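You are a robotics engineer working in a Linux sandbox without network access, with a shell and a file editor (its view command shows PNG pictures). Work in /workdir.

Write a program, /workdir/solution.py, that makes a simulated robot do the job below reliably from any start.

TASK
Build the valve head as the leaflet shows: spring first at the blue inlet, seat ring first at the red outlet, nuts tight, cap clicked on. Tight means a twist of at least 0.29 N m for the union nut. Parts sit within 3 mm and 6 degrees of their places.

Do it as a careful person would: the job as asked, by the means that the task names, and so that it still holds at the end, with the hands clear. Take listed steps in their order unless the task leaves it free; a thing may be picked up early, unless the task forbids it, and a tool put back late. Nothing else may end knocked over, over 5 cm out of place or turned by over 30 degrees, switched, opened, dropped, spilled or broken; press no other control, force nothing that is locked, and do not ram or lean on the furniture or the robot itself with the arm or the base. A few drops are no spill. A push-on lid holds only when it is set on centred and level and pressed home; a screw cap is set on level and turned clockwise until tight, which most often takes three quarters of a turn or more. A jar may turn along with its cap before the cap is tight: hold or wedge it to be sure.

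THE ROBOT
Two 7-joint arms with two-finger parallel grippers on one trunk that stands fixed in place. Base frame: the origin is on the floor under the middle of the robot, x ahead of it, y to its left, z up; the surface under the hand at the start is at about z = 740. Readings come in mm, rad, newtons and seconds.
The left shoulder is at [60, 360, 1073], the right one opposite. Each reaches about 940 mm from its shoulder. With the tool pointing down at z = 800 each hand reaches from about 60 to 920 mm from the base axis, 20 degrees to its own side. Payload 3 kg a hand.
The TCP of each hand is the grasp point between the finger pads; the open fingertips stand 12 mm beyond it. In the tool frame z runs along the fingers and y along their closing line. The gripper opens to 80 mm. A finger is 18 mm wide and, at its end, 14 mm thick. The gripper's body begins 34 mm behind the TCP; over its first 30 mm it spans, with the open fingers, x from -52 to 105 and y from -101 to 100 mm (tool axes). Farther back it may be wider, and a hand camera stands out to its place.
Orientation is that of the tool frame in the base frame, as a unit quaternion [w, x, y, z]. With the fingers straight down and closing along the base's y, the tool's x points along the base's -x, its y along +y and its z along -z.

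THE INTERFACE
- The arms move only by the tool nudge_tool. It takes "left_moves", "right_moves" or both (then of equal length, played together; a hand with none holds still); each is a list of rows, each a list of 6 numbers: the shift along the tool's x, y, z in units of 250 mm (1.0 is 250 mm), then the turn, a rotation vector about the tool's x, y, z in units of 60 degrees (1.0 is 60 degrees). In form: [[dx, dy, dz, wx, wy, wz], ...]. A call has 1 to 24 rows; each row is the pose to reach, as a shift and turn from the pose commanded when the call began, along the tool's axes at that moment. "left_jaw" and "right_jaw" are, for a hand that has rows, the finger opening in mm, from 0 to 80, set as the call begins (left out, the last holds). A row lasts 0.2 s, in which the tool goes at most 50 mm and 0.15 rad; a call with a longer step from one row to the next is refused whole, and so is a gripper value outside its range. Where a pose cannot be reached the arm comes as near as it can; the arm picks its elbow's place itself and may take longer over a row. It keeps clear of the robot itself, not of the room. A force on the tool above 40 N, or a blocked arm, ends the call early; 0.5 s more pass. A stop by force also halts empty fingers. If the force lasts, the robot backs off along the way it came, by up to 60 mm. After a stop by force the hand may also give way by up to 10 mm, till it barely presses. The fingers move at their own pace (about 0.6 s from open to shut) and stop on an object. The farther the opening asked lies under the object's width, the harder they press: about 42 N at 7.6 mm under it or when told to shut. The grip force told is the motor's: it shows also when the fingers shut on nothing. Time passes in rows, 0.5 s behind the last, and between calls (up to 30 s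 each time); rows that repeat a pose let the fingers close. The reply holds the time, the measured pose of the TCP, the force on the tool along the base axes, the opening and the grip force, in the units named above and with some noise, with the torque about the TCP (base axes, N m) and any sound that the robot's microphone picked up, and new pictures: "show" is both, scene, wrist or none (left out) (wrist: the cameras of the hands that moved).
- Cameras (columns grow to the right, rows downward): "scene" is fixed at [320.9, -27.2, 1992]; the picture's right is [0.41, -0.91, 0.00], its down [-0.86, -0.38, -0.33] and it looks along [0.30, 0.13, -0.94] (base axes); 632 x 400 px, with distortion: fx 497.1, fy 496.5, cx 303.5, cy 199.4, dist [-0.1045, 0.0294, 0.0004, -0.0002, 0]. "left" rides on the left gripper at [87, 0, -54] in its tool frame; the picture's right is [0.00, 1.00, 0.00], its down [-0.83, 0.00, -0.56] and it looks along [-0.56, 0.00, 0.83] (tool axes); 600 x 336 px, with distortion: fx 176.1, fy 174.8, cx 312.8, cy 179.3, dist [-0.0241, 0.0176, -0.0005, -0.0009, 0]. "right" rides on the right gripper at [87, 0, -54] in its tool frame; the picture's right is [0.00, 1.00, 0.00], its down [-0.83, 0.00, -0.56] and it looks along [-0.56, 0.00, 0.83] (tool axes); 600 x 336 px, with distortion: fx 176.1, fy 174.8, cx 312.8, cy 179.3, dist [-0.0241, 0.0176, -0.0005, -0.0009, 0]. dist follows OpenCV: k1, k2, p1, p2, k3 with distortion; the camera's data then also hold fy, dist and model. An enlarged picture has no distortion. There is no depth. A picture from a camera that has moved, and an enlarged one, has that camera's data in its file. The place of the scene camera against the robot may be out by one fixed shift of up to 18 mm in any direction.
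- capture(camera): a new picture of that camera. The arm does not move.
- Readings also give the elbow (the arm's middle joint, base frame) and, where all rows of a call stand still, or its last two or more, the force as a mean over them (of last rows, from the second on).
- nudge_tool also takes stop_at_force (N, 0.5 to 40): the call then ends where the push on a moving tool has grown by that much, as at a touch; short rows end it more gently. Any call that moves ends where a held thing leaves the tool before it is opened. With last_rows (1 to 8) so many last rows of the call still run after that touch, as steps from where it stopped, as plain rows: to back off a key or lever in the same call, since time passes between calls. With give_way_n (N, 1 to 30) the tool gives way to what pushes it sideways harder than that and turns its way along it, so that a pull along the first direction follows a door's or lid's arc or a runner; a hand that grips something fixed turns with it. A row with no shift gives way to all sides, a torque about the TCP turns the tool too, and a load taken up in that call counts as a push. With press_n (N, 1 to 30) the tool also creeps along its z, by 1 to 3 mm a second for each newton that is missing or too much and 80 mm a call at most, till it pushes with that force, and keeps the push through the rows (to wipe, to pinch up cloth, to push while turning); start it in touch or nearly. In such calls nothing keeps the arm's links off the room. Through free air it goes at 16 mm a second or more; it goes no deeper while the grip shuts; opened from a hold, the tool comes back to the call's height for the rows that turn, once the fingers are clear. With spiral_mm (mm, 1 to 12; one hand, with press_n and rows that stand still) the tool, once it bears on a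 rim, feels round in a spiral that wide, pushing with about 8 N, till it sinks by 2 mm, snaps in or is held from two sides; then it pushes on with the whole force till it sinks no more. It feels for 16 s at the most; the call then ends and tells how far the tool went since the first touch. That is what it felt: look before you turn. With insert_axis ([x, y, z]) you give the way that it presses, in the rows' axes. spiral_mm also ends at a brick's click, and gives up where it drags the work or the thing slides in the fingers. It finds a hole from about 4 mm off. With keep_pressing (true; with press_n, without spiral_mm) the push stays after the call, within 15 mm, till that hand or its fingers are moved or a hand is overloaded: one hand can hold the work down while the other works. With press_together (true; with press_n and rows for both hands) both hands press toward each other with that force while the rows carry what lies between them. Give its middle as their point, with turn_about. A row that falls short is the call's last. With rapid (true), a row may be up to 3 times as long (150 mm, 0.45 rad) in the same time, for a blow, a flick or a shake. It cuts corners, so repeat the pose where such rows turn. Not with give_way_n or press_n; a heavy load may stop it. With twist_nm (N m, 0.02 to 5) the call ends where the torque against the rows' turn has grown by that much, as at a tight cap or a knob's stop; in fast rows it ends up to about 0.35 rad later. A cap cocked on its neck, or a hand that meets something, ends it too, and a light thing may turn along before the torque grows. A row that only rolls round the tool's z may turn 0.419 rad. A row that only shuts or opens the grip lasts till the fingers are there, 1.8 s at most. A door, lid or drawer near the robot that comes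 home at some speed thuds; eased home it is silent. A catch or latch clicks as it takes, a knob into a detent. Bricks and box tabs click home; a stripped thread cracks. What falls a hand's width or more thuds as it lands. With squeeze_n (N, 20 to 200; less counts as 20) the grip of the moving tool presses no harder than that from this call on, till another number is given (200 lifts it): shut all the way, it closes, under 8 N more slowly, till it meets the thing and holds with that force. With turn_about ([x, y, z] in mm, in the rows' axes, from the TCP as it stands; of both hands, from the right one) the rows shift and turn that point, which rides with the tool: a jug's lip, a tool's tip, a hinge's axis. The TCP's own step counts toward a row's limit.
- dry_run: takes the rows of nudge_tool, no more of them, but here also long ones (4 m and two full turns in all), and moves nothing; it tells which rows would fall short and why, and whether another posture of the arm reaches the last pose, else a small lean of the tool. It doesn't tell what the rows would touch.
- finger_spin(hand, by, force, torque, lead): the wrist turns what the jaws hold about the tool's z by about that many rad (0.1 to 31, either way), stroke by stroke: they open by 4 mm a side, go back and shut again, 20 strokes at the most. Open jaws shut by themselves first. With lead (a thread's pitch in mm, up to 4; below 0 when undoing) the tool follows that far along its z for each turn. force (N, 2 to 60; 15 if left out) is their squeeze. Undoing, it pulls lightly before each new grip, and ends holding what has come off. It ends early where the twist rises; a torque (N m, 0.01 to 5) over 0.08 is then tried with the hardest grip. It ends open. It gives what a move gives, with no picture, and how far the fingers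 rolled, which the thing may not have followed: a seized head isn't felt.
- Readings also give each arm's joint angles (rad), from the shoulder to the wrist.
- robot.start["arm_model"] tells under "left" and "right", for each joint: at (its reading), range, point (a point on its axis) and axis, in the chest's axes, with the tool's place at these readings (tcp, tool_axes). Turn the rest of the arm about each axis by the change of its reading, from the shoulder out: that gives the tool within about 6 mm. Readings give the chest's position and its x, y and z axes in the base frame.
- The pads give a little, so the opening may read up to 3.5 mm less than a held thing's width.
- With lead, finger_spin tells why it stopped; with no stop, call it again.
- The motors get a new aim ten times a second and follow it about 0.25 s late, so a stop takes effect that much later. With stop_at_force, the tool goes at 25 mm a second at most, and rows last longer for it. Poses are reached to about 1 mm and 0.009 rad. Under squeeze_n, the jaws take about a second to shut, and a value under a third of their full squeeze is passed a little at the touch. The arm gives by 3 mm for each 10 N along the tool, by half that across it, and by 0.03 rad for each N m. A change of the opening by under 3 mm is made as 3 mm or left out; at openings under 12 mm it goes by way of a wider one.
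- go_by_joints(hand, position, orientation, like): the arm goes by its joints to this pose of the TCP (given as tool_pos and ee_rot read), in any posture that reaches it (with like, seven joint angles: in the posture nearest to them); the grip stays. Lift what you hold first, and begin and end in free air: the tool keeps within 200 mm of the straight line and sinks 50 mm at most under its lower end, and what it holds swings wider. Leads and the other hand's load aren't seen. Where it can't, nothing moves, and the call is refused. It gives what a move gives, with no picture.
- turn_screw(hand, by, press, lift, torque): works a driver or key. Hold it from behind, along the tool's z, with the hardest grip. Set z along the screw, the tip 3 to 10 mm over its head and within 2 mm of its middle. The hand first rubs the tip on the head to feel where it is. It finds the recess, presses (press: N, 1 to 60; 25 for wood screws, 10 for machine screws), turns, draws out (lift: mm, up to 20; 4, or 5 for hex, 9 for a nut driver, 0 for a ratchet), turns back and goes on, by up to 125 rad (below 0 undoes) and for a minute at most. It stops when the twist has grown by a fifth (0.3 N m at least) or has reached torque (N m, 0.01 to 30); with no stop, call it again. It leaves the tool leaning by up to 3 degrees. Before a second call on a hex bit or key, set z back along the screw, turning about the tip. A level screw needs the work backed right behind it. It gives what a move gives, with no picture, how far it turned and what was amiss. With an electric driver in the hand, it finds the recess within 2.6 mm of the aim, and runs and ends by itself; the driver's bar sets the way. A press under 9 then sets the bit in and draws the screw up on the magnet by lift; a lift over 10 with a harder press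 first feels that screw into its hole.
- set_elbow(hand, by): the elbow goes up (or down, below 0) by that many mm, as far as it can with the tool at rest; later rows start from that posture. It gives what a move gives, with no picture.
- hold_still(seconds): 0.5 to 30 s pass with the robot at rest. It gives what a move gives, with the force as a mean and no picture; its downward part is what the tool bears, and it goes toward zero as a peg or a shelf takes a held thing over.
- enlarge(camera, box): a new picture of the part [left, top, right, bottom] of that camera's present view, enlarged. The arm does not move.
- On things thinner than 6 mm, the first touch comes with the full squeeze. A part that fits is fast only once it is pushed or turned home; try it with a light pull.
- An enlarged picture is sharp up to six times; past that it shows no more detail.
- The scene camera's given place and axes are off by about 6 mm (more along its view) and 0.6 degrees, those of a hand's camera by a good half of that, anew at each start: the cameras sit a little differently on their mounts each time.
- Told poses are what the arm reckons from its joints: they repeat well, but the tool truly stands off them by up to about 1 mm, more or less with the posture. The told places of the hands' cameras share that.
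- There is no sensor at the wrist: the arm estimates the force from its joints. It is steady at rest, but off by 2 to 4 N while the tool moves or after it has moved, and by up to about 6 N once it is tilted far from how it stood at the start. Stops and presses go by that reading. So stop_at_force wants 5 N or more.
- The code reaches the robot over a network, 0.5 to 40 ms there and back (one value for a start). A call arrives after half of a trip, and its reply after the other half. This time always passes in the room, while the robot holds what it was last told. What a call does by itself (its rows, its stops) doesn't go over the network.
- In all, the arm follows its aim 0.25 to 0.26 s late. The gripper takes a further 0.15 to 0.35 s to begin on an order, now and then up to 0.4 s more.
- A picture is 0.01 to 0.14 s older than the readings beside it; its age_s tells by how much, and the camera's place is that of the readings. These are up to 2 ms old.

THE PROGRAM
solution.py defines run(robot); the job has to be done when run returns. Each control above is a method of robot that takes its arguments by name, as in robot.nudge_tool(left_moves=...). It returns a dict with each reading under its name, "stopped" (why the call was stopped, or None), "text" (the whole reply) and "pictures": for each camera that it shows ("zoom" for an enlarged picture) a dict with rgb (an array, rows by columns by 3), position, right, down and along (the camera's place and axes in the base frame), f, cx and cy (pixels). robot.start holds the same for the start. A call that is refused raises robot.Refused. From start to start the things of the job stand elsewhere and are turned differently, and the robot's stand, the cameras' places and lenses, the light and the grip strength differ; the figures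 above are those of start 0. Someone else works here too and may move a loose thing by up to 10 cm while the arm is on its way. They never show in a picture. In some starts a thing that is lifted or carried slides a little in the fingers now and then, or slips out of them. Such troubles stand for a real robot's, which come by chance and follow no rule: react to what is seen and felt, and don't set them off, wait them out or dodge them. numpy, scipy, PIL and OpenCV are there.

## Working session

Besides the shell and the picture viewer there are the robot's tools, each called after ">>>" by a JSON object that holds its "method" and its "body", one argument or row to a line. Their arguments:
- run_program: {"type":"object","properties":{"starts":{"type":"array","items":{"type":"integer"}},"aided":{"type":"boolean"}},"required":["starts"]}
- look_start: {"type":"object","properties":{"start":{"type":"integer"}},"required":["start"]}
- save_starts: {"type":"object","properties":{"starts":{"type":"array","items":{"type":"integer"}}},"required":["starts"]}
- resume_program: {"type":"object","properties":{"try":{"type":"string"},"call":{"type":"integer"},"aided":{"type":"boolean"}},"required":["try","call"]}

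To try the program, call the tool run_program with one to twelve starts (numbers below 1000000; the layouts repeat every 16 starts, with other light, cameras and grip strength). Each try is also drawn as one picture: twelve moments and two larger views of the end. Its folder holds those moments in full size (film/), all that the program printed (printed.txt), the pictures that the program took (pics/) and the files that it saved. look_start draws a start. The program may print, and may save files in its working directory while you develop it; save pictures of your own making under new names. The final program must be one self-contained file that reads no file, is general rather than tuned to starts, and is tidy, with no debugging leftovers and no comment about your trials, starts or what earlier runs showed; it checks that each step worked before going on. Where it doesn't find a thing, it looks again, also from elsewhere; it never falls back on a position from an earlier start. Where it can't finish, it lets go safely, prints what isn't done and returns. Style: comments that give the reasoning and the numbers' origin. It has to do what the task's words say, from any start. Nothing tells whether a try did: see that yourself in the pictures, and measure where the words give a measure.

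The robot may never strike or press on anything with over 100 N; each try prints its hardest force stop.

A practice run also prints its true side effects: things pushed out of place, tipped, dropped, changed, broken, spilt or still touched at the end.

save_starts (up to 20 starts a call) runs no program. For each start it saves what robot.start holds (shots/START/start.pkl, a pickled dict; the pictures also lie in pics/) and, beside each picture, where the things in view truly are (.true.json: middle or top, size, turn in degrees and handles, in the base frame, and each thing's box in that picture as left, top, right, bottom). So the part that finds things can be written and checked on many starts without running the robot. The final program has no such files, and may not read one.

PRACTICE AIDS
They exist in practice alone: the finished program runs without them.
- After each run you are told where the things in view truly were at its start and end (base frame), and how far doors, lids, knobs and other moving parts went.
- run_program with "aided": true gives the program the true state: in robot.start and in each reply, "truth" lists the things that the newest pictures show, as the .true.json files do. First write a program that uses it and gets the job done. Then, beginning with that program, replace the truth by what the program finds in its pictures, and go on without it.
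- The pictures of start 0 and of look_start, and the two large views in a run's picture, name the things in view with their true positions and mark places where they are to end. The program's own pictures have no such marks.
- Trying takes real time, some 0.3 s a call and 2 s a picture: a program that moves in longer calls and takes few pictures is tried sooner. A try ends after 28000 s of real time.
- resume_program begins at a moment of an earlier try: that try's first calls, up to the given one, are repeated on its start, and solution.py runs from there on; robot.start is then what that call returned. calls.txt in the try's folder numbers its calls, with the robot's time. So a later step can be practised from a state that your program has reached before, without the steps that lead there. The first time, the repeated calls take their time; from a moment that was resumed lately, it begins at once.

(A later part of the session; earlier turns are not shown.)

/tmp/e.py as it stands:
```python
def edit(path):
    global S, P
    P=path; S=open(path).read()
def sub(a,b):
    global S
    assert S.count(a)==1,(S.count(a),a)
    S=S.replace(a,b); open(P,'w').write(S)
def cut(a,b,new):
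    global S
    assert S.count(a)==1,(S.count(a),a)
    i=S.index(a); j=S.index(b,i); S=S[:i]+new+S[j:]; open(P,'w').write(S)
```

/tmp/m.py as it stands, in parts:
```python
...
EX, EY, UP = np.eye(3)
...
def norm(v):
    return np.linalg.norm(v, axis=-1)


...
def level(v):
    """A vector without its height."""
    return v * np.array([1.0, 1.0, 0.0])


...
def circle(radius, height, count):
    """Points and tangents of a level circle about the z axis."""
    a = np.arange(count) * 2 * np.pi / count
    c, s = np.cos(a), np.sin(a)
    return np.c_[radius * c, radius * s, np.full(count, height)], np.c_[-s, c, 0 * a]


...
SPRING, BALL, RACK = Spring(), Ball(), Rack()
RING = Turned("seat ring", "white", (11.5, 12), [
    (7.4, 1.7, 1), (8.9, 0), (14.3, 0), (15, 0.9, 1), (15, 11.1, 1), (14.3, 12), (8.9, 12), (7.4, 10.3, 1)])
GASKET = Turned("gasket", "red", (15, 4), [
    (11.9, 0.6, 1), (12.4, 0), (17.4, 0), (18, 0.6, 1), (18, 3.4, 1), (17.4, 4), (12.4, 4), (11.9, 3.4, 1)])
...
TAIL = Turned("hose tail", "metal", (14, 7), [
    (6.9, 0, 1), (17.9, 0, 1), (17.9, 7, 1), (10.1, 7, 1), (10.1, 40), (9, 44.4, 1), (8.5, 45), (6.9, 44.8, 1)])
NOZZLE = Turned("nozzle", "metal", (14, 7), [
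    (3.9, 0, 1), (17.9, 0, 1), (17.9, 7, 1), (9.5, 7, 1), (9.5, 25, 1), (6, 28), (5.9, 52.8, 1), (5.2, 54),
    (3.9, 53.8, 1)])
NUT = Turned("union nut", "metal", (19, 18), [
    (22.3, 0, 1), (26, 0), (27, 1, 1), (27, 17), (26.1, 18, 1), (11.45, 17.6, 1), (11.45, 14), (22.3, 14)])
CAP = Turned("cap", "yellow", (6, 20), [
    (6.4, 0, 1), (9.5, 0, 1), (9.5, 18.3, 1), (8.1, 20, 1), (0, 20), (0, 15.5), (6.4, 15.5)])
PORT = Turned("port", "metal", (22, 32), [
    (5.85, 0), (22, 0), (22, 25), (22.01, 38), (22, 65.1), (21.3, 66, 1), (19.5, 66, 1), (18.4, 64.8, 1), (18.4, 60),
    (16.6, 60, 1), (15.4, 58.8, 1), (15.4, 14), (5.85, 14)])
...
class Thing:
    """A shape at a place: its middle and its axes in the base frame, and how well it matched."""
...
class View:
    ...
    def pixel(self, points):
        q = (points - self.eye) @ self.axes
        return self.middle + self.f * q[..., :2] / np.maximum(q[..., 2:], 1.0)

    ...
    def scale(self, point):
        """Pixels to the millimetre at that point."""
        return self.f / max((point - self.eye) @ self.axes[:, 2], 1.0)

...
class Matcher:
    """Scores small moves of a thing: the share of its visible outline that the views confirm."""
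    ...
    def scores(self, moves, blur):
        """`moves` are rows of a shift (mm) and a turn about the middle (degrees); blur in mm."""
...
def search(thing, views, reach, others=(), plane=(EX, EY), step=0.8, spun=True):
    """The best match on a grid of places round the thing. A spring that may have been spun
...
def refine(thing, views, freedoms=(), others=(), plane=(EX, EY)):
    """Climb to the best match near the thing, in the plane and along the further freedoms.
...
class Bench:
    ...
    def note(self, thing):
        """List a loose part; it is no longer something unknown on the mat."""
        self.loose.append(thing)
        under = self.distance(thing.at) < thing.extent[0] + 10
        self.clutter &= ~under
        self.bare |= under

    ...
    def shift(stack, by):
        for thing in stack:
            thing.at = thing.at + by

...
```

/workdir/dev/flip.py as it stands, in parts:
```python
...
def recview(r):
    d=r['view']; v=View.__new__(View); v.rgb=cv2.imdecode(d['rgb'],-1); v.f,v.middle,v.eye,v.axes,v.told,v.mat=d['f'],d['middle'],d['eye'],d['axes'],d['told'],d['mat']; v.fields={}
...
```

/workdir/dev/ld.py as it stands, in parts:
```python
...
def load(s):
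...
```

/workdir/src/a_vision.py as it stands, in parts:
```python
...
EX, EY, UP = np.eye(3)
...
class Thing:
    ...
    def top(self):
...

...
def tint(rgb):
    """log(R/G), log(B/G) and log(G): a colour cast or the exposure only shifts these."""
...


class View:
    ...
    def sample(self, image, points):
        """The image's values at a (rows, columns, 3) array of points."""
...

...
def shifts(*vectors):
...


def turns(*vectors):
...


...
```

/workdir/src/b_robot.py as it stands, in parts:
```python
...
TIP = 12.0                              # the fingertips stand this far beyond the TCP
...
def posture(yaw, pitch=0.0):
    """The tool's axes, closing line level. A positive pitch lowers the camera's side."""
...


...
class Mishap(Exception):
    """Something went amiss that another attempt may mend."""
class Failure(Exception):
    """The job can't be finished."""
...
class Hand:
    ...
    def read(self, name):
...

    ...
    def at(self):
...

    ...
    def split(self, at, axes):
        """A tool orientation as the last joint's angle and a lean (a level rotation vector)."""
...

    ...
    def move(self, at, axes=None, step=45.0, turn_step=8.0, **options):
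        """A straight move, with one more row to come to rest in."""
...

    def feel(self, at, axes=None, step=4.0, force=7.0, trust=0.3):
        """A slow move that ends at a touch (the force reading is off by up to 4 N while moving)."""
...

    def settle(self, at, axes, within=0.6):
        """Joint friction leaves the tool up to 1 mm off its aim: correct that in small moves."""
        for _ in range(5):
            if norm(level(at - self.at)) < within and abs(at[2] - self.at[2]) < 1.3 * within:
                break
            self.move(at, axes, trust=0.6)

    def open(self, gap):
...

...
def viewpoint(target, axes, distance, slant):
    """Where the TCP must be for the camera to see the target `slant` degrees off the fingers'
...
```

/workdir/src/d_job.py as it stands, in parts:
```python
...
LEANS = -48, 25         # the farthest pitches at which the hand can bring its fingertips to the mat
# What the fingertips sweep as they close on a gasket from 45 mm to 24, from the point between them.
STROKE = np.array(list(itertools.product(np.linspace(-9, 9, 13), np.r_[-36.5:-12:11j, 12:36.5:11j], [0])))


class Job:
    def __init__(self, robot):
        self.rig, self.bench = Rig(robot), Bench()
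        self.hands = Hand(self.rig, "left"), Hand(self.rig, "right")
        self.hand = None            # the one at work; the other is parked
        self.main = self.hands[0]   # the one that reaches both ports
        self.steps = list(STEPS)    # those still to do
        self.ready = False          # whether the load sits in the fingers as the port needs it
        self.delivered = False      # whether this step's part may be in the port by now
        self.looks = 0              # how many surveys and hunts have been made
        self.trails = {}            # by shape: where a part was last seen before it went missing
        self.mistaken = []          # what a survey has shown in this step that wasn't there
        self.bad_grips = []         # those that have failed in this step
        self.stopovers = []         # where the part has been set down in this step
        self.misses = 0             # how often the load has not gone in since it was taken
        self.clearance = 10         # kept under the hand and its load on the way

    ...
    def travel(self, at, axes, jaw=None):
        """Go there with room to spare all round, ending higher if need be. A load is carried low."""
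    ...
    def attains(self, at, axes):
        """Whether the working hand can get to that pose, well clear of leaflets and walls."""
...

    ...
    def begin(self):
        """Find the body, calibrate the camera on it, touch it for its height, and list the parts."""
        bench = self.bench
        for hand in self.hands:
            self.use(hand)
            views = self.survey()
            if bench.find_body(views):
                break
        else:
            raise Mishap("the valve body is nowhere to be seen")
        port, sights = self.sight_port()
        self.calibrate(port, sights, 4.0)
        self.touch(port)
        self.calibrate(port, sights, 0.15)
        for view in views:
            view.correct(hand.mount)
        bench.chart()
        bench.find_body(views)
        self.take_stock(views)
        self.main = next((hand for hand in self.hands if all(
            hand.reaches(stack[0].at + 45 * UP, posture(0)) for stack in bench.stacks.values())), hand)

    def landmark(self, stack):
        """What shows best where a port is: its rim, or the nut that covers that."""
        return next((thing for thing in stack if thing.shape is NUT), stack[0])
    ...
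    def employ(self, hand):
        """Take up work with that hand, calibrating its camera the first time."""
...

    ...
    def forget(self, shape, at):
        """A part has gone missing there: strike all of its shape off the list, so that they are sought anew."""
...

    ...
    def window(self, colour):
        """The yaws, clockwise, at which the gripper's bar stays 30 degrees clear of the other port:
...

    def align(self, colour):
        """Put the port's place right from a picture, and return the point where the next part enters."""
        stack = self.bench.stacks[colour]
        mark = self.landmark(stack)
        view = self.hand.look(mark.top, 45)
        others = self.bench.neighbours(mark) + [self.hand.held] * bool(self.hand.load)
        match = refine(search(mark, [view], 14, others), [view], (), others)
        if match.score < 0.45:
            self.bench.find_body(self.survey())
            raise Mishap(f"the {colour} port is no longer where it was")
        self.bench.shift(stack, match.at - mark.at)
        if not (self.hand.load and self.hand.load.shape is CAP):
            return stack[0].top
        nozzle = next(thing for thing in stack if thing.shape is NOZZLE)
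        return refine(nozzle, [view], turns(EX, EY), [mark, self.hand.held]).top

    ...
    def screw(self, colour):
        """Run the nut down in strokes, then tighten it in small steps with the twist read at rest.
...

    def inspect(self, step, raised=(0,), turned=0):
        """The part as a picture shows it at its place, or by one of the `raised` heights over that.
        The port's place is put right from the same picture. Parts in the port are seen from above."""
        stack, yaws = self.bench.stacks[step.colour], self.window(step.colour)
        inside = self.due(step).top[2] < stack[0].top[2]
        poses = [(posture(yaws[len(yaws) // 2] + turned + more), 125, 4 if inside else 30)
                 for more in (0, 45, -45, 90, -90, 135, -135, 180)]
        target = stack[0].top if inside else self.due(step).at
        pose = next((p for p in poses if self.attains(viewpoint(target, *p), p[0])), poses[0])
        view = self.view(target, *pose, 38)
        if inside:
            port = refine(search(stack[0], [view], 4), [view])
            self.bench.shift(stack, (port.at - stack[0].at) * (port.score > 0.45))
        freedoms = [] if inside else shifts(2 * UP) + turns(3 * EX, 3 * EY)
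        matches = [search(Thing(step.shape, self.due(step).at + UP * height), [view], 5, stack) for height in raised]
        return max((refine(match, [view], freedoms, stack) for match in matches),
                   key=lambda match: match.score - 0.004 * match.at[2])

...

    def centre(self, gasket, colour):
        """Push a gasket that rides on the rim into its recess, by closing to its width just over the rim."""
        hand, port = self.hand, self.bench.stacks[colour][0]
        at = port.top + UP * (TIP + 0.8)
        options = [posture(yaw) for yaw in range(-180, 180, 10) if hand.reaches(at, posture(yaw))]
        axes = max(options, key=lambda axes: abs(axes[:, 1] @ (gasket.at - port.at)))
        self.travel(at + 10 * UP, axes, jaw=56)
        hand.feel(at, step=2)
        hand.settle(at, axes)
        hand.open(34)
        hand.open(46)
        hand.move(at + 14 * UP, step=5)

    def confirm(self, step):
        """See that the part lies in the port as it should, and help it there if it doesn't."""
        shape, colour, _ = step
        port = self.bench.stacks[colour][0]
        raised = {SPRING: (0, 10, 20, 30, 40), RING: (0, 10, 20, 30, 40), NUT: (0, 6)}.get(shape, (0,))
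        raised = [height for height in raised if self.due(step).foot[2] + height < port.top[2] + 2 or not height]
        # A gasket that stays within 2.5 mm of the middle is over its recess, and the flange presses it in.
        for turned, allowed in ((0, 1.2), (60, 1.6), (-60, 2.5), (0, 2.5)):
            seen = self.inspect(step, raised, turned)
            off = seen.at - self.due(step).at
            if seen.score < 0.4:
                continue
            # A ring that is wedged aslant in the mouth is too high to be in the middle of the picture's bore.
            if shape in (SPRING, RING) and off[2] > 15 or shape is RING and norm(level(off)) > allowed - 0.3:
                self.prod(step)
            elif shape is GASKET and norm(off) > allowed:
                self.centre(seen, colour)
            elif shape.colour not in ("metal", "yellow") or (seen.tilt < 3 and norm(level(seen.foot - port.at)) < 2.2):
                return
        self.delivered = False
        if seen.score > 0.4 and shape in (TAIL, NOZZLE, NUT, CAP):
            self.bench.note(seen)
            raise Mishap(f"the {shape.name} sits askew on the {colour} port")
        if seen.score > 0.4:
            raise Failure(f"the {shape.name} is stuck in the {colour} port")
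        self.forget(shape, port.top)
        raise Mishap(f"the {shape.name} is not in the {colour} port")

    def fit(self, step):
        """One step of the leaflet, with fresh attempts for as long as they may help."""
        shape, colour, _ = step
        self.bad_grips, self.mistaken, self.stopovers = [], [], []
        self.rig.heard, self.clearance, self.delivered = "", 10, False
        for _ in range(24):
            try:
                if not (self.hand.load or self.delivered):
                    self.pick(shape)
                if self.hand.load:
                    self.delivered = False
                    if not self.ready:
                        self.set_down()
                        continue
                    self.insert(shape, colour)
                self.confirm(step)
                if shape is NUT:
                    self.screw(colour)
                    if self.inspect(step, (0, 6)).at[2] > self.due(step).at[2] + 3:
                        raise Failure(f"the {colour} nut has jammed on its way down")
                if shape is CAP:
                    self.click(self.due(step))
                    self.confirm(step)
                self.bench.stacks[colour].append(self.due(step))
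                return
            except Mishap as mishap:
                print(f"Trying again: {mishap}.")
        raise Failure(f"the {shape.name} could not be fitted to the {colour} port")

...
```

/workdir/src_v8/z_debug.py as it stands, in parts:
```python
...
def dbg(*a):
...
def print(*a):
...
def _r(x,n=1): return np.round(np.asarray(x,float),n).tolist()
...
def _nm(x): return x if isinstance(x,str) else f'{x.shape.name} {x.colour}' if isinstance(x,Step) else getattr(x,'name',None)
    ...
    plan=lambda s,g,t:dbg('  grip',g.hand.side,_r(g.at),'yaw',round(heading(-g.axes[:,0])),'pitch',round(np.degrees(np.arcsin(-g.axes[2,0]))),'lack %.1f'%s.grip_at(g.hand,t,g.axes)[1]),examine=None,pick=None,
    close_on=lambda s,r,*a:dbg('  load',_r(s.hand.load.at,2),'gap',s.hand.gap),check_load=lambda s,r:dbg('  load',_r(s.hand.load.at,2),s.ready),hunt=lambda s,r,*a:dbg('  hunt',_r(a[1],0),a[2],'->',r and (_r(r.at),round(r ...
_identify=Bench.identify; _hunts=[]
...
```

```bash
cd /workdir; cat > dev/align.py <<'EOF'
exec(open('/workdir/dev/flip.py').read().split('SH=')[0])
NAMES={s.name:s for s in (SPRING,RING,BALL,GASKET,PORT,TAIL,NOZZLE,NUT,CAP)}
if not os.path.exists('/tmp/align.pkl'):
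  data=[]
  for f in sorted(glob.glob('/workdir/runs/05*/rec.pkl')):
    try: rec=pickle.load(open(f,'rb'))
    except Exception: continue
    good=[r['end'][0] for r in rec if r['shape']=='port' and r['ctx']=='align' and r['end'][2]>0.6]
    for i,r in enumerate(rec):
        if r['shape']=='port' and r['ctx']=='align':
            prev=[q['end'][0] for q in rec[:i] if q['shape']=='port' and q['ctx'] in('align','inspect') and q['end'][2]>0.6 and norm(q['end'][0]-r['end'][0])<10]
            if prev: data.append(dict(r,run=f.split('/')[3],ref=np.mean(prev[-3:],0)))
  pickle.dump(data,open('/tmp/align.pkl','wb'))
data=pickle.load(open('/tmp/align.pkl','rb'))
if __name__=='__main__':
  G=collections.defaultdict(list)
  for r in data:
    near=[o[0] for o in r['others'] if norm(level(o[1]-r['ref']))<6]
    G[(r['others'][-1][0],'gasket' in near[:-1])].append((norm(r['end'][0]-r['ref']),r['end'][2],r['run']))
  for k,v in G.items():
    print(k,len(v),'err',np.percentile([x[0] for x in v],[50,90,100]).round(1),'score',np.percentile([x[1] for x in v],[0,10,50]).round(2),[(round(x[0],1),round(x[1],2),x[2]) for x in v if x[0]>1.5])
EOF
python dev/align.py; python dev/tiles.py 058_start1615:123 057_start1613:108,124 057_start1612:113,123; sed -n 36,42p src/c_bench.py
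```

```text
('ball', False) 64 err [0.2 0.3 0.5] score [0.62 0.69 0.75] []
('seat ring', False) 32 err [0.2 0.4 0.6] score [0.65 0.67 0.75] []
('spring', False) 33 err [0.2 0.4 0.6] score [0.67 0.72 0.76] []
('gasket', False) 61 err [0.2 0.5 0.6] score [0.55 0.63 0.72] []
('hose tail', True) 32 err [0.2 0.4 3. ] score [0.45 0.61 0.7 ] [(np.float64(3.0), 0.46, '051_start36'), (np.float64(2.6), 0.45, '058_start1615')]
('nozzle', True) 31 err [0.2 0.4 0.5] score [0.61 0.66 0.73] []
('union nut', True) 60 err [0.3 0.7 0.9] score [0.59 0.65 0.7 ] []
        self.clutter &= ~under
        self.bare |= under

    def neighbours(self, thing):
        """The other things that may hide a part of this one."""
        return [other for other in self.loose + self.fitted if other is not thing and norm(other.at - thing.at) < 130]
```

View /tmp/t.jpg

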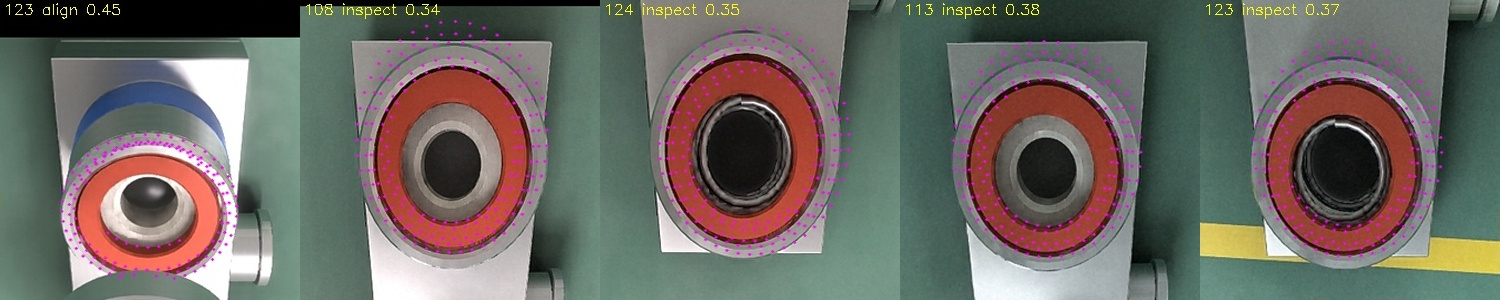

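```bash
cd /workdir; cat > dev/align2.py <<'EOF'
__name__='x'; exec(open('/workdir/dev/align.py').read())
R=[]
for r in data:
    if r['others'][-1][0] in('hose tail','nozzle'):
        v=recview(r); O=[Thing(NAMES[n],a,x) for n,a,x in r['others']]; t=Thing(PORT,np.r_[r['ref'][:2]+[0.4,0.3],r['end'][0][2]])
        m=refine(t,[v],(),O); R.append((norm(level(m.at-r['ref'])),m.score,r['end'][2]))
        if norm(r['end'][0]-r['ref'])>1.5: print(r['run'],np.round(R[-1],2))
print(np.percentile(R,[0,50,100],axis=0).round(2))
D=[d for d in pickle.load(open('/tmp/pres.pkl','rb'))]
R=[]
for d in D:
    if d['shape']=='gasket':
        v=recview(d); O=[Thing(NAMES[n],a,x) for n,a,x in d['others']]; p=O[0]; g=Thing(GASKET,p.at+29*UP)
        a=refine(p,[v],(),[g]); b=refine(search(p,[v],4,[g]),[v],(),[g]); R.append((norm(a.at-p.at),a.score,norm(b.at-p.at),b.score))
print(np.percentile(R,[0,10,50,90,100],axis=0).round(2))
for state in (('spring','ball','seat ring'),('seat ring','ball','spring')):
    S=[]
    for d in D:
        if d['below']+(d['shape'],)==state:
            v=recview(d); O=[Thing(NAMES[n],a,x) for n,a,x in d['others']]; g=Thing(GASKET,O[0].at+29*UP); S.append(refine(search(g,[v],5,O),[v],(),O).score)
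    print('gasket absent',np.max(S).round(2))
EOF
python dev/align2.py
```

```text
051_start36 [0.05 0.63 0.46]
058_start1615 [2.57 0.45 0.45]
[[0.05 0.45 0.45]
 [0.22 0.71 0.71]
 [3.24 0.81 0.81]]
[[0.   0.58 0.   0.58]
 [0.   0.71 0.   0.71]
 [0.01 0.79 0.01 0.79]
 [0.41 0.86 0.41 0.86]
 [0.64 0.89 0.64 0.89]]
gasket absent 0.0
gasket absent 0.0
```

```bash
cd /workdir; cat > /tmp/q.py <<'EOF'
__name__='x'; exec(open('/workdir/dev/align.py').read())
T=[]
for r in data:
    if r['others'][-1][0] in('hose tail','nozzle'):
        v=recview(r); O=[Thing(NAMES[n],a,x) for n,a,x in r['others']]; t=Thing(PORT,np.r_[r['ref'][:2]+[0.4,0.3],r['end'][0][2]])
        m=refine(t,[v],(),O)
        if norm(level(m.at-r['ref']))>1:
            t0=Thing(PORT,np.r_[r['ref'][:2],r['end'][0][2]])
            print(r['run'],r['ref'].round(1),m.at.round(1),round(m.score,2),[(n,a.round(1).tolist()) for n,a,x in r['others'] if norm(level(a-r['ref']))<8], [Matcher(t0,[v],O).scores(np.zeros((1,6)),b).round(2) for b in (0.7,0.4,0.3,0.22)])
            for th in (t0,m):
                c=v.pixel(th.top); k=500/(60*v.scale(th.top)); M=np.array([[k,0,250-k*c[0]],[0,k,250-k*c[1]]]); im=cv2.warpAffine(v.rgb,M,(500,500),flags=cv2.INTER_CUBIC)
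                for _,pts,_ in Matcher(th,[v],O).seen:
                    for u in v.pixel(pts+th.at): cv2.circle(im,tuple(np.round((M@np.r_[u,1])).astype(int)),2,(255,0,255),-1)
                T.append(im)
cv2.imwrite('/tmp/t.jpg',np.hstack(T)[...,::-1])
EOF
python /tmp/q.py
```

```text
058_start1615 [601.  124.7 773.3] [603.4 125.7 773.3] 0.45 [('spring', [601.0, 124.7, 764.8]), ('ball', [601.0, 124.7, 781.3]), ('seat ring', [601.0, 124.7, 793.3]), ('gasket', [601.0, 124.7, 802.3]), ('hose tail', [600.6, 125.0, 870.6])] [array([0.84]), array([0.7]), array([0.61]), array([0.61])]
058_start1615 [601.  124.7 773.3] [603.9 126.1 773.3] 0.45 [('spring', [603.3, 125.7, 764.8]), ('ball', [603.3, 125.7, 781.3]), ('seat ring', [603.3, 125.7, 793.3]), ('gasket', [603.3, 125.7, 802.3]), ('hose tail', [603.5, 125.9, 870.7])] [array([0.84]), array([0.75]), array([0.64]), array([0.64])]
```

View /tmp/t.jpg

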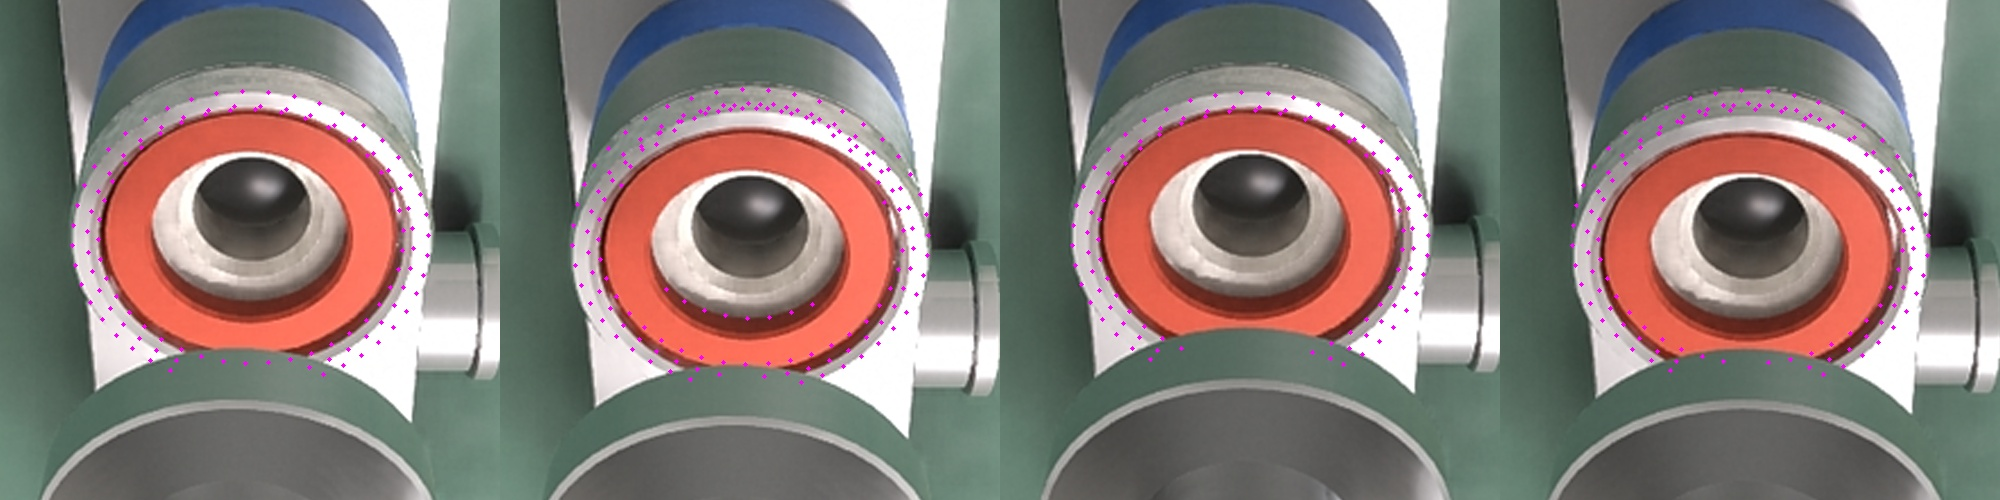

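```bash
cd /workdir; cat > /tmp/ed.py <<'EOF'
exec(open('/workdir/dev/e.py').read())
edit('/workdir/src/d_job.py')
sub('''        match = refine(search(mark, [view], 14, others), [view], (), others)
        if match.score < 0.45:
''','''        # A coarse search may take the gasket's edges for the rim's, so a fine one is made close by as well.
        match = max(refine(search(mark, [view], 14, others), [view], (), others),
                    search(mark, [view], 1.6, others, step=0.3), key=lambda match: match.score)
        if match.score < 0.45:
''')
cut('''    def inspect(self''','''    def centre(self''','''    def view_port(self, colour, target, slant, turned=0):
        """A picture from the side where the hand has most room, or from as near to that as it gets."""
        yaws = self.window(colour)
        poses = [(posture(yaws[len(yaws) // 2] + turned + more), 125, slant)
                 for more in (0, 45, -45, 90, -90, 135, -135, 180)]
        pose = next((pose for pose in poses if self.attains(viewpoint(target, *pose), pose[0])), poses[0])
        return self.view(target, *pose, 38)

    def peer(self, colour, others=(), turned=0):
        """A picture of the port from straight above, from which its place is put right."""
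        stack = self.bench.stacks[colour]
        view = self.view_port(colour, stack[0].top, 4, turned)
        port = refine(search(stack[0], [view], 4, others), [view], (), others)
        self.bench.shift(stack, (port.at - stack[0].at) * (port.score > 0.5))
        return view

    def bore(self, colour):
        """The logarithm of the brightness in the bore, circle by circle from its middle out to 16 mm."""
        view, middle = self.peer(colour), self.bench.stacks[colour][0].at
        circles = middle + np.array([circle(radius, -10, 36)[0] for radius in range(17)])
        return view.sample(tint(view.rgb)[..., 2].copy(), circles).mean(1)

    def inspect(self, step, turned=0):
        """The gasket, or a part that stands on it, as a picture shows it. A nut is sought both where it
        is tight and where it has just been set on, 6 mm higher."""
        stack, due = self.bench.stacks[step.colour], self.due(step)
        if step.shape is GASKET:
            view, freedoms = self.peer(step.colour, [due], turned), []
        else:
            view, freedoms = self.view_port(step.colour, due.at, 30, turned), shifts(2 * UP) + turns(3 * EX, 3 * EY)
        guesses = [Thing(step.shape, due.at + UP * height) for height in ((0, 6) if step.shape is NUT else (0,))]
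        return max((refine(search(guess, [view], 5, stack), [view], freedoms, stack) for guess in guesses),
                   key=lambda match: match.score - 0.004 * match.at[2])

    def prod(self, step, turned):
        """Feel that no spring or ring hangs in the bore, with one finger in it and one outside; False
        if one still does. The finger widens toward its root, and fits down to 22 mm under the rim.
        Where it meets something, the arm is sent 4 mm past the touch, which makes about 12 N."""
        hand, port, yaws = self.hand, self.bench.stacks[step.colour][0], self.window(step.colour)
        axes = posture(yaws[len(yaws) // 2 + turned])
        over = port.top + 19.5 * axes[:, 1] + UP * (TIP + 5)
        bottom = level(over) + UP * (TIP + max(self.due(step).top[2], port.top[2] - 22))
        self.travel(over + 10 * UP, axes, jaw=22)
        hand.settle(over, axes)
        for _ in range(3):
            if hand.feel(bottom, step=3):
                break
            hand.move(level(over) + UP * max(hand.at[2] - 4, bottom[2]), step=1.5, trust=0)
        clear = hand.at[2] < bottom[2] + 2
        hand.move(over, step=5)
        return clear

''')
cut('''    def confirm(self''','''    def fit(self''','''    def missing(self, step):
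        """Note that the part hasn't arrived, and return the mishap."""
        self.delivered = False
        self.forget(step.shape, self.bench.stacks[step.colour][0].top)
        return Mishap(f"the {step.shape.name} is not in the {step.colour} port")

    def confirm_sunk(self, step):
        """Make sure that a spring, ring or ball is down in the bore. Its outline is lost there among
        rings of reflections, so the bore is compared with how it looked before: any of these parts
        changes the brightness by a third or so, and a second look at the same bore by a few percent."""
        for turned in (0, 4, -4):
            clear = step.shape is BALL or self.prod(step, turned)
            bore = self.bore(step.colour)
            if np.std(bore - self.bores[step.colour]) < 0.15:
                raise self.missing(step)
            if clear:
                self.bores[step.colour] = bore
                return
        raise Failure(f"the {step.shape.name} is stuck in the {step.colour} port")

    def confirm(self, step):
        """See that the part sits on the port as it should, and help a gasket into its place."""
        shape, colour, _ = step
        port = self.bench.stacks[colour][0]
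        # A gasket that stays within 2.5 mm of the middle is over its recess, and the flange presses it in.
        for turned, allowed in ((0, 1.2), (60, 1.6), (-60, 2.5), (0, 2.5)):
            seen = self.inspect(step, turned)
            if seen.score < 0.4:
                continue
            if seen.tilt < 3 and norm(level(seen.foot - port.at)) < (allowed if shape is GASKET else 2.2):
                return
            if shape is GASKET:
                self.centre(seen, colour)
        if seen.score < 0.4:
            raise self.missing(step)
        self.delivered = False
        self.bench.note(seen)
        raise Mishap(f"the {shape.name} sits askew on the {colour} port")

''')
sub('''                self.confirm(step)
                if shape is NUT:
                    self.screw(colour)
                    if self.inspect(step, (0, 6)).at[2]''','''                self.employ(self.main)
                (self.confirm_sunk if shape in (SPRING, RING, BALL) else self.confirm)(step)
                if shape is NUT:
                    self.screw(colour)
                    if self.inspect(step).at[2]''')
sub("for _ in range(24):","for _ in range(30):")
sub('''        self.misses = 0 ''','''        self.bores = {}             # by colour: how the port's bore looked when it was last checked
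        self.misses = 0 ''')
sub('''for stack in bench.stacks.values())), hand)
''','''for stack in bench.stacks.values())), hand)
        self.employ(self.main)
        self.bores = {colour: self.bore(colour) for colour in bench.stacks}
''')
sub('''        """Find the body, calibrate the camera on it, touch it for its height, and list the parts."""''',
'''        """Find the body, calibrate the camera on it, touch it for its height, list the parts, and look
        into the empty ports."""''')
sub('''# What the fingertips sweep as they close on a gasket from 45 mm to 24, from the point between them.
STROKE = np.array(list(itertools.product(np.linspace(-9, 9, 13), np.r_[-36.5:-12:11j, 12:36.5:11j], [0])))
''','''# What the fingers sweep as they close on a gasket from 45 mm to 24, from the point between their tips:
# the tips themselves, and the sides above them, which overhang when the hand leans.
STROKE = np.array([(x, y, z) for y in np.r_[-36.5:-12:11j, 12:36.5:11j] for x, z in (
    *itertools.product(np.linspace(-9, 9, 13), [0]), *itertools.product((-9.3, 9.3), (-3, -6, -9, -12)))])
''')
edit('/workdir/src/b_robot.py')
sub('''        """Joint friction leaves the tool up to 1 mm off its aim: correct that in small moves."""
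        for _ in range(5):
            if norm(level(at - self.at)) < within and abs(at[2] - self.at[2]) < 1.3 * within:
                break
''','''        """Joint friction leaves the tool up to 1 mm off its aim: correct that in small moves, but not
        against something that is in the way (the force reading is off by up to 6 N)."""
        for _ in range(5):
            there = norm(level(at - self.at)) < within and abs(at[2] - self.at[2]) < 1.3 * within
            if there or norm(self.read("ft_force")) > 7:
                break
''')
edit('/workdir/src/z_debug.py')
sub("inspect=None,confirm=None,prod=None,","inspect=None,confirm=None,confirm_sunk=None,bore=lambda s,r,c:dbg('  BORE',c,len(s.bench.stacks[c]),'change %.3f'%np.std(r-s.bores.get(c,r)),_r(r,2)),prod=lambda s,r,*a:dbg('  clear',r),")
EOF
python /tmp/ed.py; cat > dev/x10.py <<'EOF'


# negative checks: before each step, see what the checks say about the part that isn't there yet
_fit=Job.fit
def _negfit(self,step):
    try:
        self.employ(self.main)
        if step.shape in (SPRING,RING,BALL): dbg('  NEG',_nm(step),'%.3f'%np.std(self.bore(step.colour)-self.bores[step.colour]))
        else:
            for turned in (0,60):
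                m=self.inspect(step,turned); dbg('  NEG',_nm(step),'%.2f'%m.score,'tilt %.1f'%m.tilt,'off %.1f'%norm(level(m.foot-self.bench.stacks[step.colour][0].at)),'dz %.1f'%(m.at[2]-self.due(step).at[2]))
    except Mishap as m: print('neg',m)
    _fit(self,step)
Job.fit=_negfit
EOF
./mk.sh dev/x10.py; awk 'length>120{print FILENAME": "FNR}' src/[a-d]*.py; python - <<'EOF'
exec(open('/workdir/src/a_vision.py').read())
EOF
grep -n "def window" -A7 src/d_job.py
```

```text
2059 solution.py
625:    def window(self, colour):
626-        """The yaws, clockwise, at which the gripper's bar stays 30 degrees clear of the other port:
627-        if they are within reach, those with the camera on the side away from it."""
628-        port, other = (self.bench.stacks[c][0].at for c in sorted(self.bench.stacks, key=lambda c: c != colour))
629-        return max(([yaw for yaw in heading(other - port) + flip + np.arange(60, -61, -10)
630-                     if self.main.reaches(port + 50 * UP, posture(yaw))] for flip in (0, 180)),
631-                   key=lambda yaws: min(len(yaws), 11))
632-
```

```bash
cd /workdir; cat > /tmp/ed.py <<'EOF'
exec(open('/workdir/dev/e.py').read())
edit('/workdir/src/d_job.py')
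sub('''    def prod(self, step, turned):
''','''    def prod(self, step, yaw):
''')
sub('''        hand, port, yaws = self.hand, self.bench.stacks[step.colour][0], self.window(step.colour)
        axes = posture(yaws[len(yaws) // 2 + turned])
''','''        hand, port, axes = self.hand, self.bench.stacks[step.colour][0], posture(yaw)
''')
sub('''        for turned in (0, 4, -4):
            clear = step.shape is BALL or self.prod(step, turned)
''','''        for yaw in np.quantile(self.window(step.colour), (0.5, 0.1, 0.9)):
            clear = step.shape is BALL or self.prod(step, yaw)
''')
EOF
python /tmp/ed.py; ./mk.sh dev/x10.py
```

```text
2058 solution.py
```

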